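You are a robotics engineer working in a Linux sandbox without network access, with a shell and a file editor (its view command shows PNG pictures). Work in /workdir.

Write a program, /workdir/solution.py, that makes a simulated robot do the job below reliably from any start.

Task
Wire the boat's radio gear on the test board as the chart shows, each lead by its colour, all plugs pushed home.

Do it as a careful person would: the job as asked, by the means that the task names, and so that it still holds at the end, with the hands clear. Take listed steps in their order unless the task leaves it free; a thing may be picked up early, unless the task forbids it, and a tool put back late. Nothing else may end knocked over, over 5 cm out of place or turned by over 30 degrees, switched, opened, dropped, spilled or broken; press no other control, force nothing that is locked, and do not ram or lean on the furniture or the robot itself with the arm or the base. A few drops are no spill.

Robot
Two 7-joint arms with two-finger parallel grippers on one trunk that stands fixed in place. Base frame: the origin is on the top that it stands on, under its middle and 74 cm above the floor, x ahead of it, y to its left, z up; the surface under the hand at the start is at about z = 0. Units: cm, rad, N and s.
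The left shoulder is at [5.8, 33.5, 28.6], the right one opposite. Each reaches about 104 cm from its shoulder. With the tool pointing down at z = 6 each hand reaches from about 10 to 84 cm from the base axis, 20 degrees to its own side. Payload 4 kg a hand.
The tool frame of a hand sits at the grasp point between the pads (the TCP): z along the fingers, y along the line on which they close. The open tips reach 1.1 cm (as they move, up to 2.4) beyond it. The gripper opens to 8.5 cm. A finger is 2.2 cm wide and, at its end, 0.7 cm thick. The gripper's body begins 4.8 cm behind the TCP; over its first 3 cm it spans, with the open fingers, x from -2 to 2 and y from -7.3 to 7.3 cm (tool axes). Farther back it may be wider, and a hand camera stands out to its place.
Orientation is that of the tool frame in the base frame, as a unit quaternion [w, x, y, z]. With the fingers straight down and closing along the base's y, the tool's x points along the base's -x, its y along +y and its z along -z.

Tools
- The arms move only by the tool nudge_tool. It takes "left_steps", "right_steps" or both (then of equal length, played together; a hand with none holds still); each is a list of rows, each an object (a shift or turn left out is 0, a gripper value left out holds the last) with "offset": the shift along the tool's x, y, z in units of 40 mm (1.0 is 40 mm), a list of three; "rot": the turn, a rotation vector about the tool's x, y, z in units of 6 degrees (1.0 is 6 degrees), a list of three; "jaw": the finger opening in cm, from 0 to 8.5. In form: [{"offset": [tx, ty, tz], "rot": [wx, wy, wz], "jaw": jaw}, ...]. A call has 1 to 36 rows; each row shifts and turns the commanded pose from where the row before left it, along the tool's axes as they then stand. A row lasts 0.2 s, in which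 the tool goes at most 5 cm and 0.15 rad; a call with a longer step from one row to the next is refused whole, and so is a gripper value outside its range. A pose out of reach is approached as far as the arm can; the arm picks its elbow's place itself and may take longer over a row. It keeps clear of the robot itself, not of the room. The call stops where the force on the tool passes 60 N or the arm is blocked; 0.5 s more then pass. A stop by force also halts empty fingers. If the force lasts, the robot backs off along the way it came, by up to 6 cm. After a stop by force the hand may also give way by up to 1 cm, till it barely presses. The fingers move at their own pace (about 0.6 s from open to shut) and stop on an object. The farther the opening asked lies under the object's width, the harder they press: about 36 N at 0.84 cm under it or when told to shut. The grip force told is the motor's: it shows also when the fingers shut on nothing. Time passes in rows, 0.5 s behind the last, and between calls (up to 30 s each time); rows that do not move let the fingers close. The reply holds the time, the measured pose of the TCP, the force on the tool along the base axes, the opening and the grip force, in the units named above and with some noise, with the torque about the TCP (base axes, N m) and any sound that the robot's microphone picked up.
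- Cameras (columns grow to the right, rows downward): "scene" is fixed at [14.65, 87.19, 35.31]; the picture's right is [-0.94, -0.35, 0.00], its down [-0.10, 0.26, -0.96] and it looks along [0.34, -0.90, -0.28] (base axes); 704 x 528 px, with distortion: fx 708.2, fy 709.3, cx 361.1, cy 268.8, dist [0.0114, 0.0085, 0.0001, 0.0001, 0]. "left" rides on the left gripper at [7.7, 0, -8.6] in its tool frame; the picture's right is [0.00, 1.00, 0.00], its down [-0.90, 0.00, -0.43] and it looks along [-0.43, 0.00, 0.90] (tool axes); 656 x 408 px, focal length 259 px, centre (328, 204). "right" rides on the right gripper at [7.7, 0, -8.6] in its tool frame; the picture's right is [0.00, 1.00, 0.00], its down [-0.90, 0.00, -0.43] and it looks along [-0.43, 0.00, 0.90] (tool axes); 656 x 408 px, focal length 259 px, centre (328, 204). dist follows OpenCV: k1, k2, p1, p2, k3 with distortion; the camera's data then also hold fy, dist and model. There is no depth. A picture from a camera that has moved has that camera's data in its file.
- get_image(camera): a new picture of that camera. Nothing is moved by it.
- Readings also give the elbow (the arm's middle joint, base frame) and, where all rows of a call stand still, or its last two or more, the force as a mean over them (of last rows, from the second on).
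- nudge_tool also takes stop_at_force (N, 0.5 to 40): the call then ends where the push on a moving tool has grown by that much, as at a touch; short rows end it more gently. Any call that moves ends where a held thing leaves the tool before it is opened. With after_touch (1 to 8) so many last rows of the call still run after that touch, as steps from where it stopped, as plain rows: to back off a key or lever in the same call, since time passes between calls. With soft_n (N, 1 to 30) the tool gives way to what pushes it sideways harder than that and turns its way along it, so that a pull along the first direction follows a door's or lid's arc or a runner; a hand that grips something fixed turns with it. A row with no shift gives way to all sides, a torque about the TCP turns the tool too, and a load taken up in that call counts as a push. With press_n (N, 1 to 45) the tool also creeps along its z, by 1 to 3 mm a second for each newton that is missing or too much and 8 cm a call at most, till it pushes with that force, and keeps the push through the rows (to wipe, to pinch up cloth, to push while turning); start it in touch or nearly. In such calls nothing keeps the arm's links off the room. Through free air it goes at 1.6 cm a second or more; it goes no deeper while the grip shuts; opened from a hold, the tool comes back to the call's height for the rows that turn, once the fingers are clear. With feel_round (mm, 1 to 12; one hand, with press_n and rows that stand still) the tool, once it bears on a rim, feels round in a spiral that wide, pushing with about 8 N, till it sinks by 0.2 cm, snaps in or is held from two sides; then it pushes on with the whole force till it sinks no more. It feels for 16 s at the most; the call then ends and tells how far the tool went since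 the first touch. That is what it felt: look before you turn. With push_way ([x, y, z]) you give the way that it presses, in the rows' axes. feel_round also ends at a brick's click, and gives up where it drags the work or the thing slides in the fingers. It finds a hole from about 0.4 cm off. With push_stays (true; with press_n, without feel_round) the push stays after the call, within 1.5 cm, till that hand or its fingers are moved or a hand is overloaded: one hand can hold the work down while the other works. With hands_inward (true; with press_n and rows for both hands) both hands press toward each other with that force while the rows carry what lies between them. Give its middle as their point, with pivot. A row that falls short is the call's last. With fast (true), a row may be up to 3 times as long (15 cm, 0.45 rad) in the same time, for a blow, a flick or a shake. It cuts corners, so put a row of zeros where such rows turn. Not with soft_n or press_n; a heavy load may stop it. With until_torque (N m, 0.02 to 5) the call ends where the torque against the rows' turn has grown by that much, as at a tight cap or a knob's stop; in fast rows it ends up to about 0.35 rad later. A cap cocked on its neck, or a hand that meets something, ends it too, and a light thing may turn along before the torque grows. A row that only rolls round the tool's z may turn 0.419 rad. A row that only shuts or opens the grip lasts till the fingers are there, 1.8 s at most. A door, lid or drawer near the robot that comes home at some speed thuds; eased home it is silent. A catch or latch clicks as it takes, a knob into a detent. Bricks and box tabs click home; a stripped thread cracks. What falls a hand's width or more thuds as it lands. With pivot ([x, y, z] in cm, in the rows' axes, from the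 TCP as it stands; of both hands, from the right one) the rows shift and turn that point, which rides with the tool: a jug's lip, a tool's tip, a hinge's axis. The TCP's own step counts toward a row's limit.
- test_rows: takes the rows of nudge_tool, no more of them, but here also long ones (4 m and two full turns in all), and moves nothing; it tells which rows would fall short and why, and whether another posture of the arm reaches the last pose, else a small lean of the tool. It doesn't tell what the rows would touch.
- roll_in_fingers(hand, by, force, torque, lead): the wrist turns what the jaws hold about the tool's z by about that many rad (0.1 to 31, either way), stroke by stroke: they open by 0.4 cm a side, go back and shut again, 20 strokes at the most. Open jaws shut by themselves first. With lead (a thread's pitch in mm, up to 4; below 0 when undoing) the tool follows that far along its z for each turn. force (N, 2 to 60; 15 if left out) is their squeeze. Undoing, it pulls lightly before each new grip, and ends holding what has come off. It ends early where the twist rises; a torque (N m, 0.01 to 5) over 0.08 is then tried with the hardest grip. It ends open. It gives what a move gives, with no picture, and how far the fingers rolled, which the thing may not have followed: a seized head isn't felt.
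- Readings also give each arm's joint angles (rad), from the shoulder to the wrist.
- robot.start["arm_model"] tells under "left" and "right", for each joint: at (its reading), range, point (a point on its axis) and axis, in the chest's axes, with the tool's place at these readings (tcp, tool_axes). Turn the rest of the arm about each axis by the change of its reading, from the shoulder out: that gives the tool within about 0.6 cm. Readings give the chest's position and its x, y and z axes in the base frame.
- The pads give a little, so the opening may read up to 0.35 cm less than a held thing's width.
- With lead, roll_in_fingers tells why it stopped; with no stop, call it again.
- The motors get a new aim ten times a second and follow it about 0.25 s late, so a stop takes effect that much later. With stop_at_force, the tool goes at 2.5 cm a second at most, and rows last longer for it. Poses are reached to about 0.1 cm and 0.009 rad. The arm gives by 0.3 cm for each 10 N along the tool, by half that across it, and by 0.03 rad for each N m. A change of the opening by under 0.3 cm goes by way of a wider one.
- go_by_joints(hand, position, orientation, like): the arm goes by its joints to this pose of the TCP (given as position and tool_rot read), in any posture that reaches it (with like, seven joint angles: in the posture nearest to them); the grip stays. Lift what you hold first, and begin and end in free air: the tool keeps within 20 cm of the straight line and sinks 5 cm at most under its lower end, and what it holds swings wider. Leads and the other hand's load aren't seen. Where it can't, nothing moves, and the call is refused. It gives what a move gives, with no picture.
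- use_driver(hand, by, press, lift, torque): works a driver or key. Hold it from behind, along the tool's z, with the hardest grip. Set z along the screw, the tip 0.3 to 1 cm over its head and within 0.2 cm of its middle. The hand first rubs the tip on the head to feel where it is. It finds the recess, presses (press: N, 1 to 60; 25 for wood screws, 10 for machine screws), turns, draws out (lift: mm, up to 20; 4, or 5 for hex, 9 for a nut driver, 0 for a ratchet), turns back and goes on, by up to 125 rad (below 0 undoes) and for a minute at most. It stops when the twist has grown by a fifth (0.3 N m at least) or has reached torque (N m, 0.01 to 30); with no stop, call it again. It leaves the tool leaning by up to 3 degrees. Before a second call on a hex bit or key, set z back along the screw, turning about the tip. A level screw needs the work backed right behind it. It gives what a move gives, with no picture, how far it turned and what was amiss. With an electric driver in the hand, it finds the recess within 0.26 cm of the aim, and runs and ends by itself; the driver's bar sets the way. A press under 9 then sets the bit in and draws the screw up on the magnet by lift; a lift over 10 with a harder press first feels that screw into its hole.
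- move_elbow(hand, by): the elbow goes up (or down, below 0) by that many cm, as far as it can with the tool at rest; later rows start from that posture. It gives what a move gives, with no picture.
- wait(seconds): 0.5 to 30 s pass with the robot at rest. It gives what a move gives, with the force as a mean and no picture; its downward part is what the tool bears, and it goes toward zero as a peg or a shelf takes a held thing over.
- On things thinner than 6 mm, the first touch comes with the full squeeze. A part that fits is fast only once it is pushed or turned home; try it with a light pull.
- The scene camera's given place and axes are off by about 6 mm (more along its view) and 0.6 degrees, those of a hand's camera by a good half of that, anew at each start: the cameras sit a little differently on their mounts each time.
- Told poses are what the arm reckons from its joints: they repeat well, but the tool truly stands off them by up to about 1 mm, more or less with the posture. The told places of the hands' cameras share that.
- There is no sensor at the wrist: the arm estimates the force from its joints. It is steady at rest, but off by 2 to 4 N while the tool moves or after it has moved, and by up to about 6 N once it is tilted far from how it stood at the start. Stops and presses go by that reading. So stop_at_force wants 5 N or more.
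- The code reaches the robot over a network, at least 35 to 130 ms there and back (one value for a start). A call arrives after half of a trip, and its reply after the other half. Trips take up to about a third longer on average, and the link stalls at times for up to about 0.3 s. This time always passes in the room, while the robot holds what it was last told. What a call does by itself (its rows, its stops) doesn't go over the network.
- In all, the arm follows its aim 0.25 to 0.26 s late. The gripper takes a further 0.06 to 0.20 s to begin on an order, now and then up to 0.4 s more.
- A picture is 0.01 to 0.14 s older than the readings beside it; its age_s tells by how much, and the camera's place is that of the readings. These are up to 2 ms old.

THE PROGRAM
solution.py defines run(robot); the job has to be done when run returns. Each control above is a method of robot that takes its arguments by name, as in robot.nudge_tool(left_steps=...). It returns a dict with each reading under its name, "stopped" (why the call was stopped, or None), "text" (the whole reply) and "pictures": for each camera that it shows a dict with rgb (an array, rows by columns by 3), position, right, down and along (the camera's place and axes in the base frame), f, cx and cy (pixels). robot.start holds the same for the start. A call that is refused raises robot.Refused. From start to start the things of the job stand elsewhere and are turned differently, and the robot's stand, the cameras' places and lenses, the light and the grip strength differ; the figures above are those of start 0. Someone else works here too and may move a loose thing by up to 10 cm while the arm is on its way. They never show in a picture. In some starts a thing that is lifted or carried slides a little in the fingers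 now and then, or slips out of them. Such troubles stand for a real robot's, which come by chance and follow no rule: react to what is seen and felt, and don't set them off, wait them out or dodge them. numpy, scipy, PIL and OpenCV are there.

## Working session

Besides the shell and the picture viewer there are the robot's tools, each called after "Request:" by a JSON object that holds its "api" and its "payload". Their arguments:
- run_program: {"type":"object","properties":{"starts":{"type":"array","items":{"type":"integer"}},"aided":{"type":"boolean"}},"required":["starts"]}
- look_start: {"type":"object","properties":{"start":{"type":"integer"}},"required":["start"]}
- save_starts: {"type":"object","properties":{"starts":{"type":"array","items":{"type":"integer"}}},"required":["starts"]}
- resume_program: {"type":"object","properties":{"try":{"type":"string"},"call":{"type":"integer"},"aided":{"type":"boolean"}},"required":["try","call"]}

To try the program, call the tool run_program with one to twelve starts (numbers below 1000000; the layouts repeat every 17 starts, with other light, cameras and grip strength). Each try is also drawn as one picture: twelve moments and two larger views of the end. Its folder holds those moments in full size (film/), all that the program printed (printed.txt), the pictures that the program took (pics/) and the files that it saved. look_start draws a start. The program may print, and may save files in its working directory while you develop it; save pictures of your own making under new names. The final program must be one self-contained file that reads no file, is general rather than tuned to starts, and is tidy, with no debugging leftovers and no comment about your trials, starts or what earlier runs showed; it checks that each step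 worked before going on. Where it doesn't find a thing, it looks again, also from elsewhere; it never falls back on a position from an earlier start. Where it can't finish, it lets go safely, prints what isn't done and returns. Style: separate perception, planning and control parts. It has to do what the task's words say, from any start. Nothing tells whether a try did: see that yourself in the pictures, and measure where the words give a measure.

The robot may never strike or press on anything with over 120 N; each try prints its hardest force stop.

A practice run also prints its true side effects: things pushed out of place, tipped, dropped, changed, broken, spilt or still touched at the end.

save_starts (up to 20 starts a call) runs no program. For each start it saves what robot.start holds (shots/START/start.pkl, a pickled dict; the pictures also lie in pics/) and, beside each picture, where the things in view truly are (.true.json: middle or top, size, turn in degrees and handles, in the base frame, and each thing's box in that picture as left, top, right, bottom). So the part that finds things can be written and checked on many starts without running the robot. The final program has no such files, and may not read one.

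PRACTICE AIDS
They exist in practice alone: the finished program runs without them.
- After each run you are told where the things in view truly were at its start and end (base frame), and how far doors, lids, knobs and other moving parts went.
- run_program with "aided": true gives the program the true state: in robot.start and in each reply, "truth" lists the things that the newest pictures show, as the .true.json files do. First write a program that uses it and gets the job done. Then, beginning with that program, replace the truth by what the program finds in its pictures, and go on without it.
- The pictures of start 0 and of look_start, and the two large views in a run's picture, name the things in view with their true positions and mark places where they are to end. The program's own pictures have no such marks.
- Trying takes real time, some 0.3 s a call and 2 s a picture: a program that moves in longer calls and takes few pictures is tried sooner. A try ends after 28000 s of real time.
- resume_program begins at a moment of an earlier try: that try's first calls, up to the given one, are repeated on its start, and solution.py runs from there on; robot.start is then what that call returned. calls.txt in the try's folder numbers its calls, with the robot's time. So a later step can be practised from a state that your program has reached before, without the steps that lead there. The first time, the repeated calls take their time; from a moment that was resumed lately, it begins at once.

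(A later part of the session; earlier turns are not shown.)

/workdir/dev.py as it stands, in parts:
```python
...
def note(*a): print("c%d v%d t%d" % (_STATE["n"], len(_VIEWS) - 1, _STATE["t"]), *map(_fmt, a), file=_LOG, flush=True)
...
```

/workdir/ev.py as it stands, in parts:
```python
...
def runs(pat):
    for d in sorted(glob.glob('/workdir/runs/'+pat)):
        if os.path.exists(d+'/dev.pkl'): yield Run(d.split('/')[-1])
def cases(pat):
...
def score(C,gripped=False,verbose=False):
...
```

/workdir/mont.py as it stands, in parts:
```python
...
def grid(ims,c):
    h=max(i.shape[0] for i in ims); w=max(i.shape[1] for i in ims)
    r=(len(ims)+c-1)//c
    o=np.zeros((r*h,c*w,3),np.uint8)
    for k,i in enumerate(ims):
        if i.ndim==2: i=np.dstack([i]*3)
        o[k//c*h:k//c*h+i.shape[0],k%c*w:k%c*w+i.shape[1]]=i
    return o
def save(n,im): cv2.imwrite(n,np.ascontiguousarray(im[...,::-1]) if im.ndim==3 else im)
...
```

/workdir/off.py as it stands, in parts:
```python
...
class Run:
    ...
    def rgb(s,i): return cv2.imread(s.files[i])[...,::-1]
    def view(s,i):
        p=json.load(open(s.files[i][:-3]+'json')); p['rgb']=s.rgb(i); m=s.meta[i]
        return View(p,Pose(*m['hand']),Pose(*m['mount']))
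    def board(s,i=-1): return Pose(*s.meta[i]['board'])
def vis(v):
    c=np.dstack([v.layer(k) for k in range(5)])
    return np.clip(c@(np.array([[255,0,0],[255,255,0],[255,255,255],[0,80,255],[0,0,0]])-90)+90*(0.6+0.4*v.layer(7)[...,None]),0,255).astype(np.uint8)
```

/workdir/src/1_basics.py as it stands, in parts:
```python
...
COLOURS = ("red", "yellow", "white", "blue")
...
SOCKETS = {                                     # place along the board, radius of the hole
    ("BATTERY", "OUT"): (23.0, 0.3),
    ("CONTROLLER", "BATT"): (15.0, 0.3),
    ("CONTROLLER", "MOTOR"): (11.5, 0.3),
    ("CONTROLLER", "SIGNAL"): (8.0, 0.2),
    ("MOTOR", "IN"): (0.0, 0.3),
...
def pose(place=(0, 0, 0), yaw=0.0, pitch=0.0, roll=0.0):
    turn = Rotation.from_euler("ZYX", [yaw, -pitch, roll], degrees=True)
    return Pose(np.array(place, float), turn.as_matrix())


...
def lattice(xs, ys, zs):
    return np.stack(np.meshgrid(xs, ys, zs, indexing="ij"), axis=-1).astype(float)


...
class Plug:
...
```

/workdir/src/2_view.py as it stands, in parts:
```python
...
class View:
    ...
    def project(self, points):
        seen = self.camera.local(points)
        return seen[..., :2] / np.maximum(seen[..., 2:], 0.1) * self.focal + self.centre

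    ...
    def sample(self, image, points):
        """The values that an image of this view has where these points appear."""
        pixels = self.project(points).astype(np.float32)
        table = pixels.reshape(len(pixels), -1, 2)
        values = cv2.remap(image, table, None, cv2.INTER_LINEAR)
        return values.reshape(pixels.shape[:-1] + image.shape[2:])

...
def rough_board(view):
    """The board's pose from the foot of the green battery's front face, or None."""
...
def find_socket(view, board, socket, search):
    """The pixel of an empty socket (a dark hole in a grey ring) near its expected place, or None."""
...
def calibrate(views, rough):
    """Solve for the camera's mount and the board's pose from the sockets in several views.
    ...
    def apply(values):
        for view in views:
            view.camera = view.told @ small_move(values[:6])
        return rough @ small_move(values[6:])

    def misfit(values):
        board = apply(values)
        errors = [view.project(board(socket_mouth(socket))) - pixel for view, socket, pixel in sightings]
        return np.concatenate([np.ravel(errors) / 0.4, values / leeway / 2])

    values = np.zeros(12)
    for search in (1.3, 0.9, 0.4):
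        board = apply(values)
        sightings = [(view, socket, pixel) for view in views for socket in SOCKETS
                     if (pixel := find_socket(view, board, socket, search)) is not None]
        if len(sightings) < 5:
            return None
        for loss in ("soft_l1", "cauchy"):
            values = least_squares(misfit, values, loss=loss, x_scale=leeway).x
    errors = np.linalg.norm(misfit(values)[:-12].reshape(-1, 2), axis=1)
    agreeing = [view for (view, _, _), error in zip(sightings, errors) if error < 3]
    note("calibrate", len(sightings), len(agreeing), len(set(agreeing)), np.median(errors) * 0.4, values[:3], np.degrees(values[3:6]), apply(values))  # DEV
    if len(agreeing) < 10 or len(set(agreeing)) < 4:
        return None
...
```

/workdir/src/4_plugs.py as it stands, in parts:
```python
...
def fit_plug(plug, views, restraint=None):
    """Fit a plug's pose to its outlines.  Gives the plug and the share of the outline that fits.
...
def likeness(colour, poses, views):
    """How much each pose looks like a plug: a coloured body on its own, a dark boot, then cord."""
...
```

```bash
cd /workdir && cat > t.py <<'E'
from ev import *
score(cases('008*'),None,5)
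E
python3 t.py; grep -h "out of reach" runs/008_start[59]/moves.txt | cut -c1-400; grep -B7 -m1 MISSING runs/008_start4/log.txt | cut -c1-110;  grep -B7 -m1 MISSING runs/008_start6/log.txt | cut -c1-110
```

```text
s/008_start3 31 white [ 0.07 -0.02 -0.3  -3.38 10.63  0.82  0.09  0.1  -0.04] 0
red 40 [-0.01  0.03 -0.05 -0.14  1.48  0.9   0.03  0.01 -0.07] [0.06 0.05 1.17 1.98 0.04]
yel 23 [-0.02  0.01  0.01  0.41 -0.31  0.9   0.04 -0.   -0.09] [0.06 0.07 1.38 4.76 0.06]
whi 38 [-0.01 -0.02 -0.08 -0.37  3.45  0.94  0.04  0.   -0.05] [0.05 0.06 1.13 3.72 0.04]
blu 14 [-0.03  0.03 -0.03  1.16 -2.81  0.87  0.   -0.06 -0.02] [0.08 0.08 1.51 7.01 0.04]
114 195.9 nudge r <36.56 29.69 8.92|0.0 -11.6 0.0> F [-1.0, -1.4, 1.7] 8.51 0.2 J [1.03 1.41 -0.43 0.07 0.25 1.77 2.06] right hand out of reach, approached as far as the arm can: row 1 (row 1: joint 4 at its end (1 is at the shoulder); short by 0.7 cm and 0.017 rad)
289 442.9 nudge r <37.01 29.45 8.98|0.2 -12.6 0.6> F [0.7, -2.8, 0.1] 8.5 0.1 J [1.01 1.42 -0.75 0.06 0.54 1.78 2.06] right hand out of reach, approached as far as the arm can: row 4 (row 4: joint 4 at its end (1 is at the shoulder); short by 3.4 cm and 0.035 rad)
313 482.4 nudge l <35.77 -30.59 9.04|0.4 -10.0 0.1> F [0.7, -1.1, -0.7] 8.5 0.0 J [1.06 1.41 -0.37 0.04 0.21 1.77 2.04] left hand out of reach, approached as far as the arm can: row 3 (row 3: joint 4 at its end (1 is at the shoulder); short by 0.6 cm and 0.0 rad)
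334 518.7 nudge l <38.47 -25.84 11.85|0.1 -19.1 -0.6> F [0.4, -0.3, -1.0] 8.5 0.0 J [0.94 1.39 -0.24 0.02 -0.05 1.90 2.12] left hand out of reach, approached as far as the arm can: row 11 (row 11: joint 4 at its end (1 is at the shoulder); short by 3.5 cm and 0.017 rad)
336 519.8 nudge l <38.00 -26.62 11.64|0.0 -18.3 -0.7> F [-0.1, -1.1, -1.9] 8.5 0.1 J [0.95 1.38 -0.23 0.05 -0.05 1.87 2.12] left hand out of reach, approached as far as the arm can: row 1 (row 1: joint 4 at its end (1 is at the shoulder); short by 3.0 cm and 0.035 rad)
c89 v28 t141    survey yellow <40.48 32.09 0.34|-1.6 -1.1 5.0> 2.42 err [-0.02 0.29 -0.36] -2.00 0
c89 v28 t141    survey yellow <40.18 22.96 0.47|-0.9 -1.0 -2.7> 2.41 err [-0.02 0.16 -0.23] -2.00 0
c89 v28 t141    survey white <43.15 10.14 2.51|2.0 -1.5 18.2> 2.38 err [-0.05 0.14 -0.49] 0.00 1
c89 v28 t141    survey blue <33.75 -16.80 0.21|20.9 5.0 -11.7> 2.34 err [-0.17 -0.23 -0.48] 20.00 0
c89 v28 t141    survey red <37.45 17.19 0.40|-20.9 10.8 0.9> 2.32 err [-0.05 0.09 -0.30] -19.00 0
c89 v28 t141    survey blue <36.86 -25.44 0.06|19.8 2.7 -14.4> 2.27 err [-0.15 -0.47 -0.63] 20.00 0
c89 v28 t141    survey white <43.18 -9.11 2.59|-178.8 -6.5 -0.9> 2.25 err [-0.42 -0.11 -0.44] 0.00 0
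c89 v28 t141 MISSING 5 2
c61 v22 t85    survey blue <19.71 -27.00 0.82|-32.5 -3.1 -11.5> 2.70 err [-0.02 -0.01 0.11] -30.00 0
c61 v22 t85    survey red <31.58 20.08 0.92|6.8 -8.8 -2.2> 2.68 err [0.08 -0.12 0.12] 5.00 6
c61 v22 t85    survey white <27.61 -1.33 0.73|-17.2 0.9 4.5> 2.62 err [0.00 -0.09 0.03] -18.00 0
c61 v22 t85    survey white <23.98 -12.84 0.76|-17.6 0.6 -4.9> 2.61 err [-0.03 -0.10 0.06] -18.00 0
c61 v22 t85    survey yellow <22.91 9.37 0.80|10.8 4.6 2.6> 2.59 err [0.01 -0.13 0.10] 13.00 0
c61 v22 t85    survey blue <24.16 -19.13 0.90|-29.4 0.2 -8.1> 2.58 err [-0.06 0.07 0.20] -30.00 0
c61 v22 t85    survey red <33.68 5.57 0.88|-13.1 -5.6 4.5> 2.54 err [-0.02 -0.13 0.18] -13.00 0
c61 v22 t85 MISSING 7 0
```

```bash
cd /workdir && cat > t.py <<'E'
from ev import *
ims=[]
for n,i,c,p,yaw in (('6',22,'yellow',(20.8,18.2,.7),13),('4',28,'red',(34.6,8.6,.7),-19)):
    r=Run('008_start'+n); V=[r.view(i-1),r.view(i)]
    q,f=fit_plug(Plug(c,pose(p,yaw)),V); note(q.pose,f,likeness(c,[q.pose,pose(p,yaw)],V))
    for v in V:
        w=50;cc=v.project(np.array(p)).astype(int); print(cc)
        for x in (v.rgb.astype(np.uint8),vis(v)): ims.append(cv2.resize(np.pad(x,((w,w),(w,w),(0,0)))[cc[1]:cc[1]+2*w,cc[0]:cc[0]+2*w][::-1,::-1],(300,300)))
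save('v/a.png',grid(ims,4))
ims=[]
for r in runs('008*'): ims+=[r.rgb(13)[::-1,::-1][130:,120:540],r.rgb(14)[::-1,::-1][130:,60:480]]
save('v/b.png',grid(ims,4))
E
python3 t.py
```

```text
c0 v-1 t0 <20.77 18.16 0.38|11.4 10.5 30.4> 0.57 [1.25 0.99]
[373 109]
[538 109]
c0 v-1 t0 <34.44 8.64 0.19|-22.0 1.0 -2.2> 0.38 [1.26 1.12]
[277 171]
[435 173]
```

View /workdir/v/a.png

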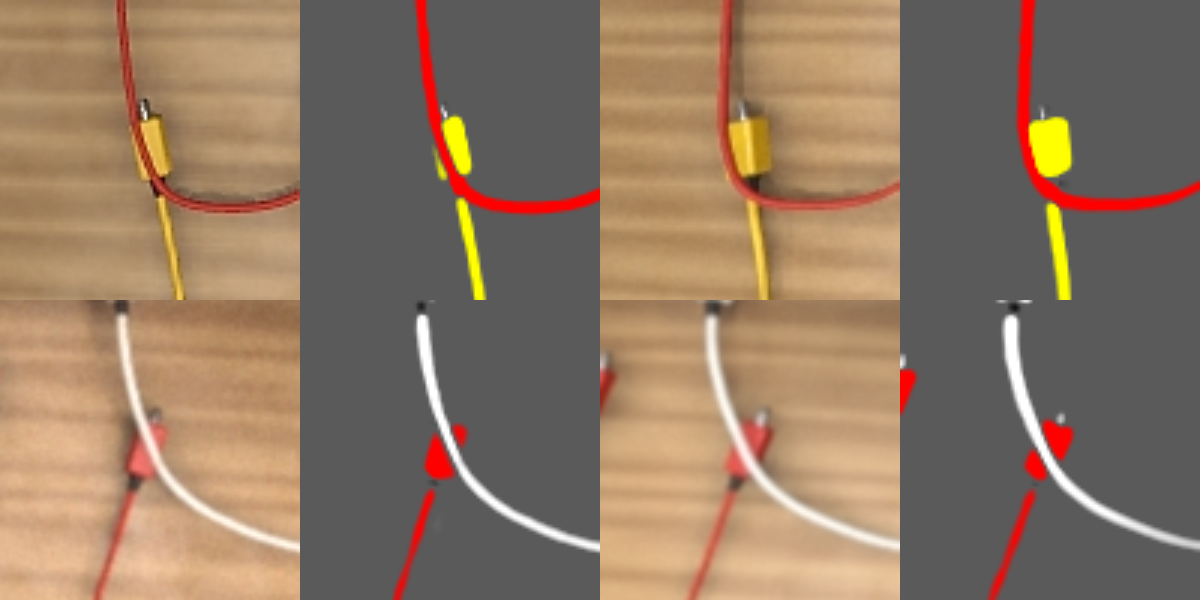

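View /workdir/v/b.png

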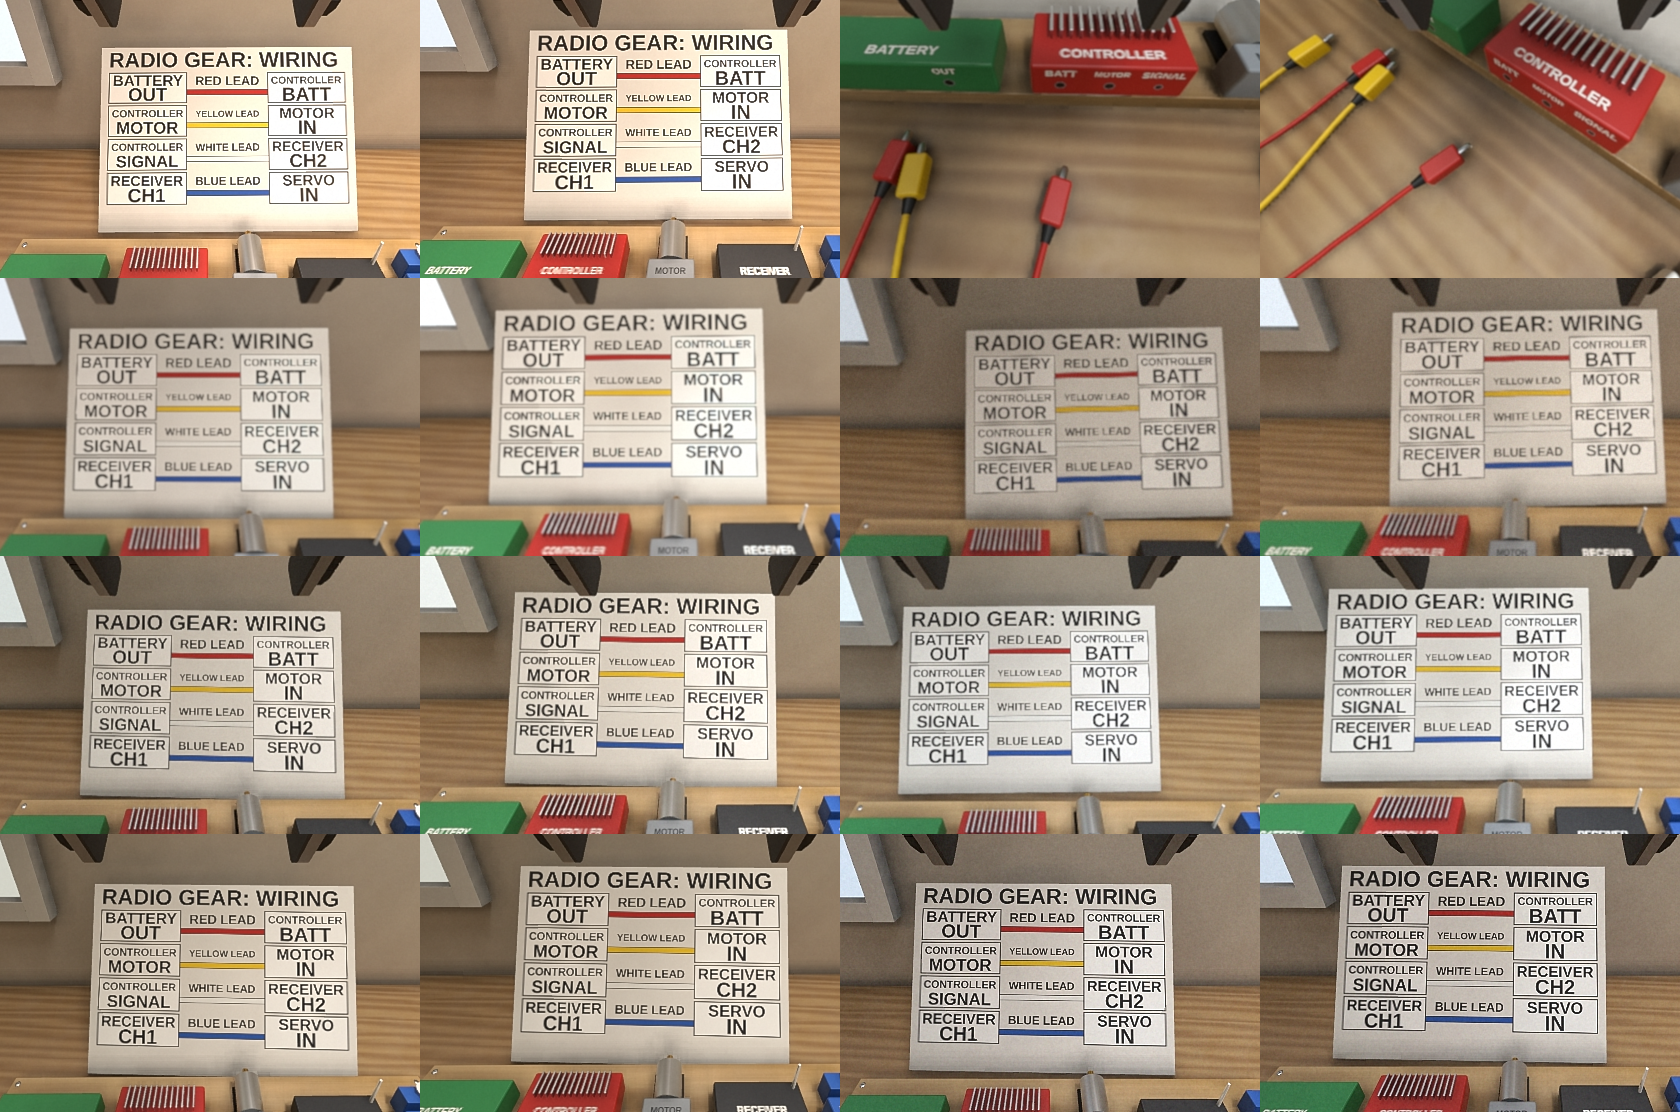

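```bash
cd /workdir && grep -h calibrate runs/008*/log.txt | cut -c1-75; python3 -c "import cv2;print(cv2.__version__)"; cat > src/3_chart.py <<'E'
# ======================================================================================
# Perception: the chart
# ======================================================================================

CHART_STAND = pose([9.5, 0, 0], pitch=-29)      # about where the chart leans, in the board's frame
CHART_PIXEL = 0.1
BOX_WIDTH = 12.4
BOX_ASIDE = 13.3                                # from the name of a lead to the boxes at its ends
PORT_BELOW = 2.3                                # from a unit's name to the name of its socket


@functools.cache
def lettering(text):
    """Pictures of a line of capitals in the middle of a box, in all likely sizes."""
    ink = np.zeros((90, 700), np.uint8)
    x = 10
    for word in text.split():
        cv2.putText(ink, word, (x, 70), cv2.FONT_HERSHEY_SIMPLEX, 2, 255, 7)
        x = sum(cv2.boundingRect(ink)[::2]) + 18
    x, y, width, height = cv2.boundingRect(ink)
    ink, pictures = ink[y:y + height, x:x + width].astype(np.float32), []
    for tall, stretch in itertools.product(np.geomspace(1.0, 2.2, 28), (0.9, 1.0, 1.1)):
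        size = round(tall * stretch * width / height / CHART_PIXEL), round(tall / CHART_PIXEL)
        spare = round(BOX_WIDTH / CHART_PIXEL) - size[0]
        if spare >= 0:
            line = np.pad(cv2.resize(ink, size, interpolation=cv2.INTER_AREA), ((3, 3), (spare // 2, spare - spare // 2)))
            pictures.append(cv2.GaussianBlur(line, (0, 0), 1.2))
    return pictures


def match_text(ink, text):
    """How well a line of text matches the ink, with its middle at each pixel."""
    scores = []
    for line in lettering(text):
        margins = [(size // 2, size - size // 2 - 1) for size in line.shape]
        scores.append(cv2.matchTemplate(np.pad(ink, margins), line, cv2.TM_CCOEFF_NORMED))
    return np.max(scores, axis=0)


def read_chart(view, board):
    """The colour of the lead that the chart gives to each socket, or None if it is not legible."""
    sheet = lattice([0], np.arange(44, -34, -CHART_PIXEL), np.arange(34, 0, -CHART_PIXEL))[0].swapaxes(0, 1)
    grey = view.sample(view.rgb, (board @ CHART_STAND)(sheet)).mean(axis=2) + 5
    ink = cv2.GaussianBlur(1 - grey / cv2.morphologyEx(grey, cv2.MORPH_CLOSE, np.ones((15, 15))), (0, 0), 0.7)
    SCORES["ink"] = ink  # DEV
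    words = {word: ndimage.maximum_filter(match_text(ink, word), (15, 25)) for socket in SOCKETS for word in socket}
    wiring = {}
    for colour in COLOURS:
        scores = match_text(ink, f"{colour.upper()} LEAD")
        row, column = np.unravel_index(scores.argmax(), scores.shape)
        for side in (-1, 1):
            box, below = column + round(side * BOX_ASIDE / CHART_PIXEL), row + round(PORT_BELOW / CHART_PIXEL)
            if not (0 <= box < ink.shape[1] and below < len(ink)):
                return None
            ranking = sorted((words[name][row, box] + words[port][below, box], name, port) for name, port in SOCKETS)
            note("chart", colour, scores.max(), row, column, *ranking[-1], *ranking[-2])  # DEV
            if scores.max() < 0.55 or ranking[-1][0] < max(1.2, ranking[-2][0] + 0.015):
                return None
            wiring[ranking[-1][1:]] = colour
    return wiring if len(wiring) == 2 * len(COLOURS) else None


E
cat > t.py <<'E'
from ev import *
import time
ims=[]
for n in ('5','10'):
    r=Run('008_start'+n); t=time.process_time(); w=read_chart(r.view(13),r.board()); print(w and len(w),time.process_time()-t); ims.append((255-255*np.clip(off.SCORES['ink'],0,1)).astype(np.uint8))
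ims.append(grid([255-lettering(w)[-5].astype(np.uint8) for w in ('RED LEAD','YELLOW LEAD','CONTROLLER','CH1','CH2','CH3','BATTERY','SIGNAL','IN')],3))
save('v/a.png',grid(ims,2))
E
python3 t.py
```

```text
c18 v6 t22 calibrate 31 31 6 0.17 [0.05 -0.13 -0.11] [-0.04 -0.18 -0.26] <4
c31 v12 t42 calibrate 33 33 6 0.02 [-0.10 -0.18 -0.61] [0.17 0.21 0.09] <44
c44 v18 t62 calibrate 77 77 16 0.24 [-0.12 0.09 0.34] [0.26 -0.04 0.20] <44
c57 v24 t83 calibrate 28 28 6 0.25 [0.33 0.48 0.27] [-0.09 -0.20 0.01] <44.
c20 v6 t32 calibrate 26 26 6 0.23 [-0.17 0.02 0.21] [0.24 0.39 -0.06] <44.3
c33 v12 t53 calibrate 26 26 6 0.21 [-0.11 -0.15 -0.18] [0.26 0.30 0.29] <44
c20 v6 t42 calibrate 32 32 6 0.16 [-0.14 0.23 -0.14] [0.01 -0.09 -0.22] <39
c33 v12 t63 calibrate 26 26 6 0.05 [-0.06 -0.13 -0.20] [-0.16 0.36 0.02] <3
c18 v6 t21 calibrate 32 32 6 0.16 [0.44 -0.21 0.85] [-0.04 0.23 0.14] <39.4
c31 v12 t42 calibrate 32 32 6 0.11 [-0.14 0.26 -0.86] [-0.24 -0.05 0.08] <3
c18 v6 t22 calibrate 28 28 6 0.19 [0.01 -0.49 0.36] [0.08 0.21 -0.26] <44.5
c31 v12 t42 calibrate 29 29 6 0.20 [-0.48 0.13 -0.02] [-0.09 0.16 0.05] <44
c18 v6 t22 calibrate 32 32 6 0.19 [-0.28 -0.02 0.15] [0.43 -0.52 -0.25] <44
c31 v12 t42 calibrate 33 33 6 0.08 [-0.52 -0.05 -0.02] [-0.10 -0.04 -0.06] 
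c18 v6 t22 calibrate 35 35 6 0.19 [0.18 0.44 0.10] [-0.62 0.16 -0.18] <39.4
c31 v12 t42 calibrate 33 33 6 0.17 [0.10 0.13 0.33] [0.07 0.09 -0.03] <39.4
4.12.0
c0 v-1 t0 chart red 0.85 91 455 1.46 BATTERY OUT 1.19 CONTROLLER BATT
c0 v-1 t0 chart red 0.85 91 455 1.43 CONTROLLER BATT 1.40 CONTROLLER MOTOR
c0 v-1 t0 chart yellow 0.87 146 456 1.62 CONTROLLER MOTOR 1.23 CONTROLLER SIGNAL
c0 v-1 t0 chart yellow 0.87 146 456 1.74 MOTOR IN 1.38 SERVO IN
c0 v-1 t0 chart white 0.83 200 458 1.63 CONTROLLER SIGNAL 1.48 CONTROLLER MOTOR
c0 v-1 t0 chart white 0.83 200 458 1.69 RECEIVER CH2 1.63 RECEIVER CH3
c0 v-1 t0 chart blue 0.82 254 459 1.66 RECEIVER CH1 1.58 RECEIVER CH3
c0 v-1 t0 chart blue 0.82 254 459 1.79 SERVO IN 1.52 MOTOR IN
8 9.231684097999999
c0 v-1 t0 chart red 0.85 87 412 1.47 BATTERY OUT 1.15 CONTROLLER BATT
c0 v-1 t0 chart red 0.85 87 412 1.40 CONTROLLER BATT 1.34 CONTROLLER MOTOR
c0 v-1 t0 chart yellow 0.89 140 412 1.66 CONTROLLER MOTOR 1.27 CONTROLLER SIGNAL
c0 v-1 t0 chart yellow 0.89 140 412 1.64 MOTOR IN 1.33 RECEIVER CH3
c0 v-1 t0 chart white 0.88 194 413 1.70 CONTROLLER SIGNAL 1.47 CONTROLLER MOTOR
c0 v-1 t0 chart white 0.88 194 413 1.73 RECEIVER CH2 1.64 RECEIVER CH3
c0 v-1 t0 chart blue 0.85 247 412 1.72 RECEIVER CH1 1.65 RECEIVER CH2
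c0 v-1 t0 chart blue 0.85 247 412 1.71 SERVO IN 1.46 MOTOR IN
8 9.565927547000001
```

View /workdir/v/a.png

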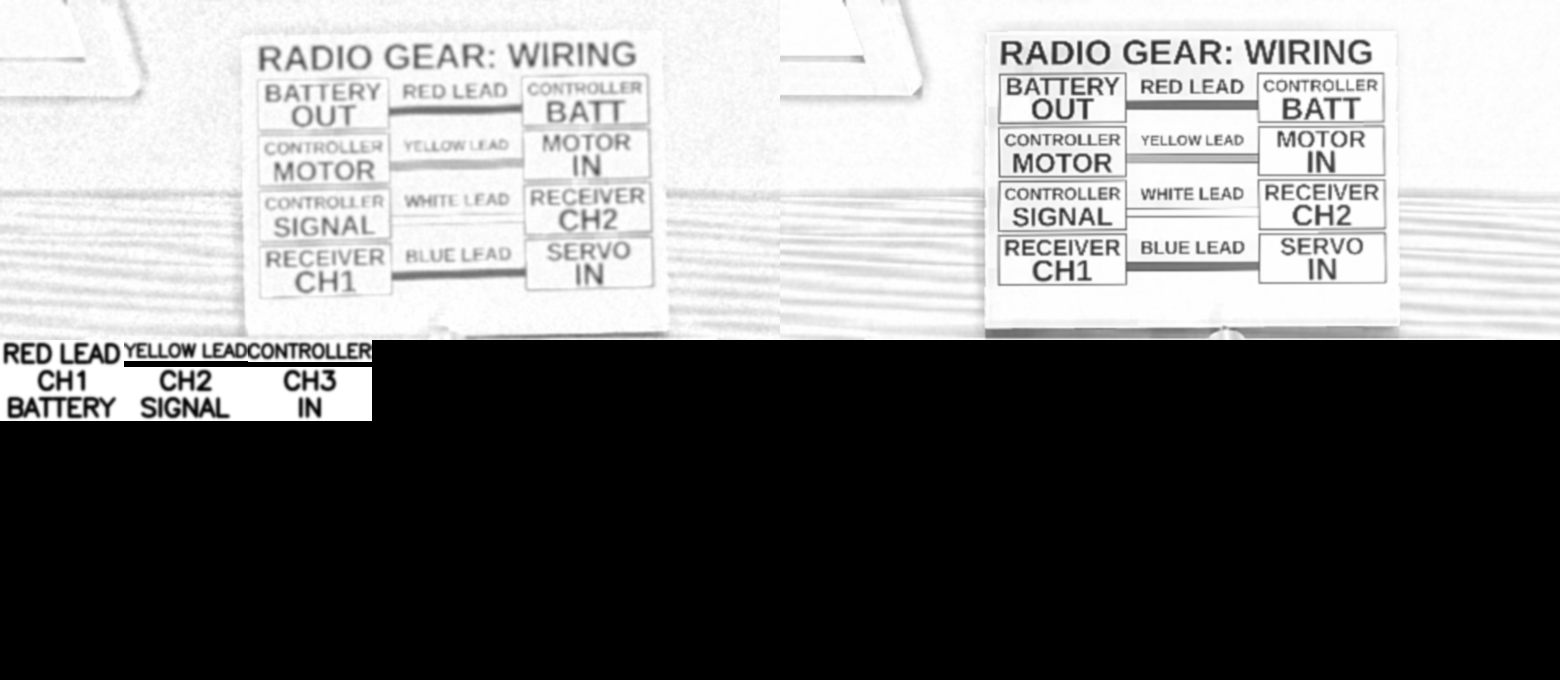

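```bash
cd /workdir && grep -h rough runs/00[78]*/log.txt | cut -d' ' -f5-7 | tr '\n' ';'; python3 - <<'E'
s=open('src/3_chart.py').read()
a=s.index('@functools.cache')
s=s[:a]+'''@functools.cache
def lettering(text):
    """Pictures of a line of bold capitals in the middle of a box, in all likely sizes."""
    ink, end = np.zeros((90, 700), np.uint8), 0
    for last, letter in zip(" " + text, text):
        end += {"AT": -5}.get(last + letter, 0)
        cv2.putText(ink, letter, (end + 10, 70), cv2.FONT_HERSHEY_SIMPLEX, 2, 255, 7)
        end += {" ": 17, "T": 36}.get(letter, cv2.getTextSize(letter, cv2.FONT_HERSHEY_SIMPLEX, 2, 1)[0][0])
    x, y, width, height = cv2.boundingRect(ink)
    ink, pictures = ink[y:y + height, x:x + width].astype(np.float32), []
    for tall, stretch in itertools.product(np.geomspace(1.0, 2.3, 28), (0.9, 1.0)):
        size = round(tall * stretch * width / height / CHART_PIXEL), round(tall / CHART_PIXEL)
        spare = round(BOX_WIDTH / CHART_PIXEL) - size[0]
        if spare >= 0:
            line = cv2.resize(ink, size, interpolation=cv2.INTER_AREA)
            pictures.append(strokes(np.pad(line, ((2, 2), (spare // 2, spare - spare // 2))), 1.2))
    return pictures


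def strokes(ink, blur):
    """Smoothed ink in which the upright strokes stand out over rules and bars."""
    return cv2.GaussianBlur(ink, (0, 0), blur) - 0.7 * cv2.blur(ink, (21, 1))


def match_text(ink, text):
    """How well a line of text matches the ink at best, and the row and column of its middle there."""
    matches = []
    for line in lettering(text):
        _, score, _, (column, row) = cv2.minMaxLoc(cv2.matchTemplate(ink, line, cv2.TM_CCOEFF_NORMED))
        matches.append((score, row + len(line) // 2, column + line.shape[1] // 2))
    return max(matches)


def read_box(ink, row, column):
    """The socket that a box of the chart names, or None if it is in doubt."""
    size = round((BOX_WIDTH + 2.4) / CHART_PIXEL), round(3.4 / CHART_PIXEL)
    lines = [cv2.getRectSubPix(ink, size, (column, row + below / CHART_PIXEL)) for below in (0, PORT_BELOW)]
    ranking = sorted((sum(match_text(*pair)[0] for pair in zip(lines, socket)), socket) for socket in SOCKETS)
    (second, _), (first, socket) = ranking[-2:]
    SCORES.setdefault("chart", []).append((first, first - second))  # DEV
    return socket if first > max(1.1, second + 0.02) else None


def read_chart(view, board):
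    """The colour of the lead that the chart gives to each socket, or None if it is not legible."""
    sheet = lattice([0], np.arange(44, -34, -CHART_PIXEL), np.arange(34, 0, -CHART_PIXEL))[0].swapaxes(0, 1)
    grey = view.sample(view.rgb, (board @ CHART_STAND)(sheet)).mean(axis=2) + 5
    ink = strokes(1 - grey / cv2.morphologyEx(grey, cv2.MORPH_CLOSE, np.ones((15, 15))), 0.7)
    wiring = {}
    for colour in COLOURS:
        score, row, column = match_text(ink, f"{colour.upper()} LEAD")
        SCORES.setdefault("chart", []).append((score, 0))  # DEV
        if score < 0.5:
            return None
        for side in (-1, 1):
            wiring[read_box(ink, row, column + side * BOX_ASIDE / CHART_PIXEL)] = colour
    return wiring if None not in wiring and len(wiring) == 2 * len(COLOURS) else None


'''
open('src/3_chart.py','w').write(s)

s=open('src/2_view.py').read()
s=s.replace('''    values = np.zeros(12)
    for search in (1.3, 0.9, 0.4):
        board = apply(values)
        sightings = [(view, socket, pixel) for view in views for socket in SOCKETS
                     if (pixel := find_socket(view, board, socket, search)) is not None]
''','''    def sight(values, search):
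        board = apply(values)
        return [(view, socket, pixel) for view in views for socket in SOCKETS
                if (pixel := find_socket(view, board, socket, search)) is not None]

    guesses = [np.array([0] * 6 + [x, y] + [0] * 4, float) for x in (0, -0.9, 0.9, -1.8, 1.8) for y in (0, -1.2, 1.2)]
    values = max(guesses, key=lambda guess: len(sight(guess, 1.1)))
    for search in (1.3, 0.9, 0.4):
        sightings = sight(values, search)
''')
open('src/2_view.py','w').write(s)
E
cat > t.py <<'E'
from ev import *
import time
W=dict(zip([s for s in SOCKETS if s[1] != "CH3"], ("red", "red", "yellow", "white", "yellow", "blue", "white", "blue")))
S=[]
for r in runs('008*'):
    for i in (13,14):
        off.SCORES.clear(); t=time.process_time(); w=read_chart(r.view(i+12*r.dir.endswith('3')),r.board()); print(w==W,end=' '); S.append(off.SCORES['chart'])
print(time.process_time()-t); print(np.min(S,0).T)
r=Run('008_start3'); t=time.process_time()
V=[r.view(i) for i in range(1,7)]
calibrate(V,rough_board(r.view(0))); print(time.process_time()-t)
for d in ((2,2,2),(-2,1.5,-3),(1,-2,3)): calibrate(V,r.board()@pose([d[0],d[1],0],d[2]))
E
python3 t.py
```

```text
<44.53 1.64 0.00|0.0;<44.64 2.13 0.00|0.0;<44.95 -8.30 0.00|0.0;<45.12 -2.94 0.00|0.0;<45.69 7.02 0.00|1.5;<44.89 1.99 0.00|0.0;<39.60 7.47 0.00|0.0;<40.04 -3.90 0.00|0.0;<45.65 1.92 0.00|0.0;<44.74 2.88 0.00|-1.0;<38.65 -8.46 0.00|-0.5;True True True True True True True True True True True True True True True True 3.9224305540000017
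[[0.76 1.1  1.12 0.7  1.47 1.54 0.74 1.37 1.45 0.75 1.46 1.5 ]
 [0.   0.07 0.03 0.   0.33 0.48 0.   0.12 0.12 0.   0.05 0.4 ]]
c0 v-1 t0 calibrate 25 25 5 0.07 [-0.09 0.12 0.31] [0.26 -0.13 0.18] <44.48 6.97 0.02|-0.0 0.0 -0.1>
2.4006429040000086
c0 v-1 t0 calibrate 25 25 5 0.06 [-0.10 0.11 0.33] [0.28 -0.11 0.18] <44.48 6.98 -0.00|-0.0 0.0 -0.1>
c0 v-1 t0 calibrate 25 25 5 0.04 [-0.09 0.13 0.32] [0.30 -0.14 0.18] <44.48 6.97 0.02|-0.0 -0.0 -0.1>
c0 v-1 t0 calibrate 25 25 5 0.08 [-0.11 0.12 0.33] [0.29 -0.09 0.19] <44.49 6.97 0.00|-0.0 0.0 -0.1>
```

```bash
cd /workdir && python3 - <<'E'
s=open('src/3_chart.py').read()
s=s.replace('''    for last, letter in zip(" " + text, text):
        end += {"AT": -5}.get(last + letter, 0)
''','''    for letter in text:
''').replace("np.geomspace(1.0, 2.3, 28), (0.9, 1.0))","np.geomspace(0.95, 2.2, 28), (1.15, 1.28))")
open('src/3_chart.py','w').write(s)
E
head -9 t.py > t2.py; python3 t2.py
```

```text
True True True True True True True True True True True True True True True True 3.396652586000002
[[0.81 1.76 1.66 0.76 1.67 1.81 0.76 1.62 1.7  0.78 1.71 1.79]
 [0.   0.72 0.47 0.   0.45 0.54 0.   0.39 0.05 0.   0.09 0.48]]
```

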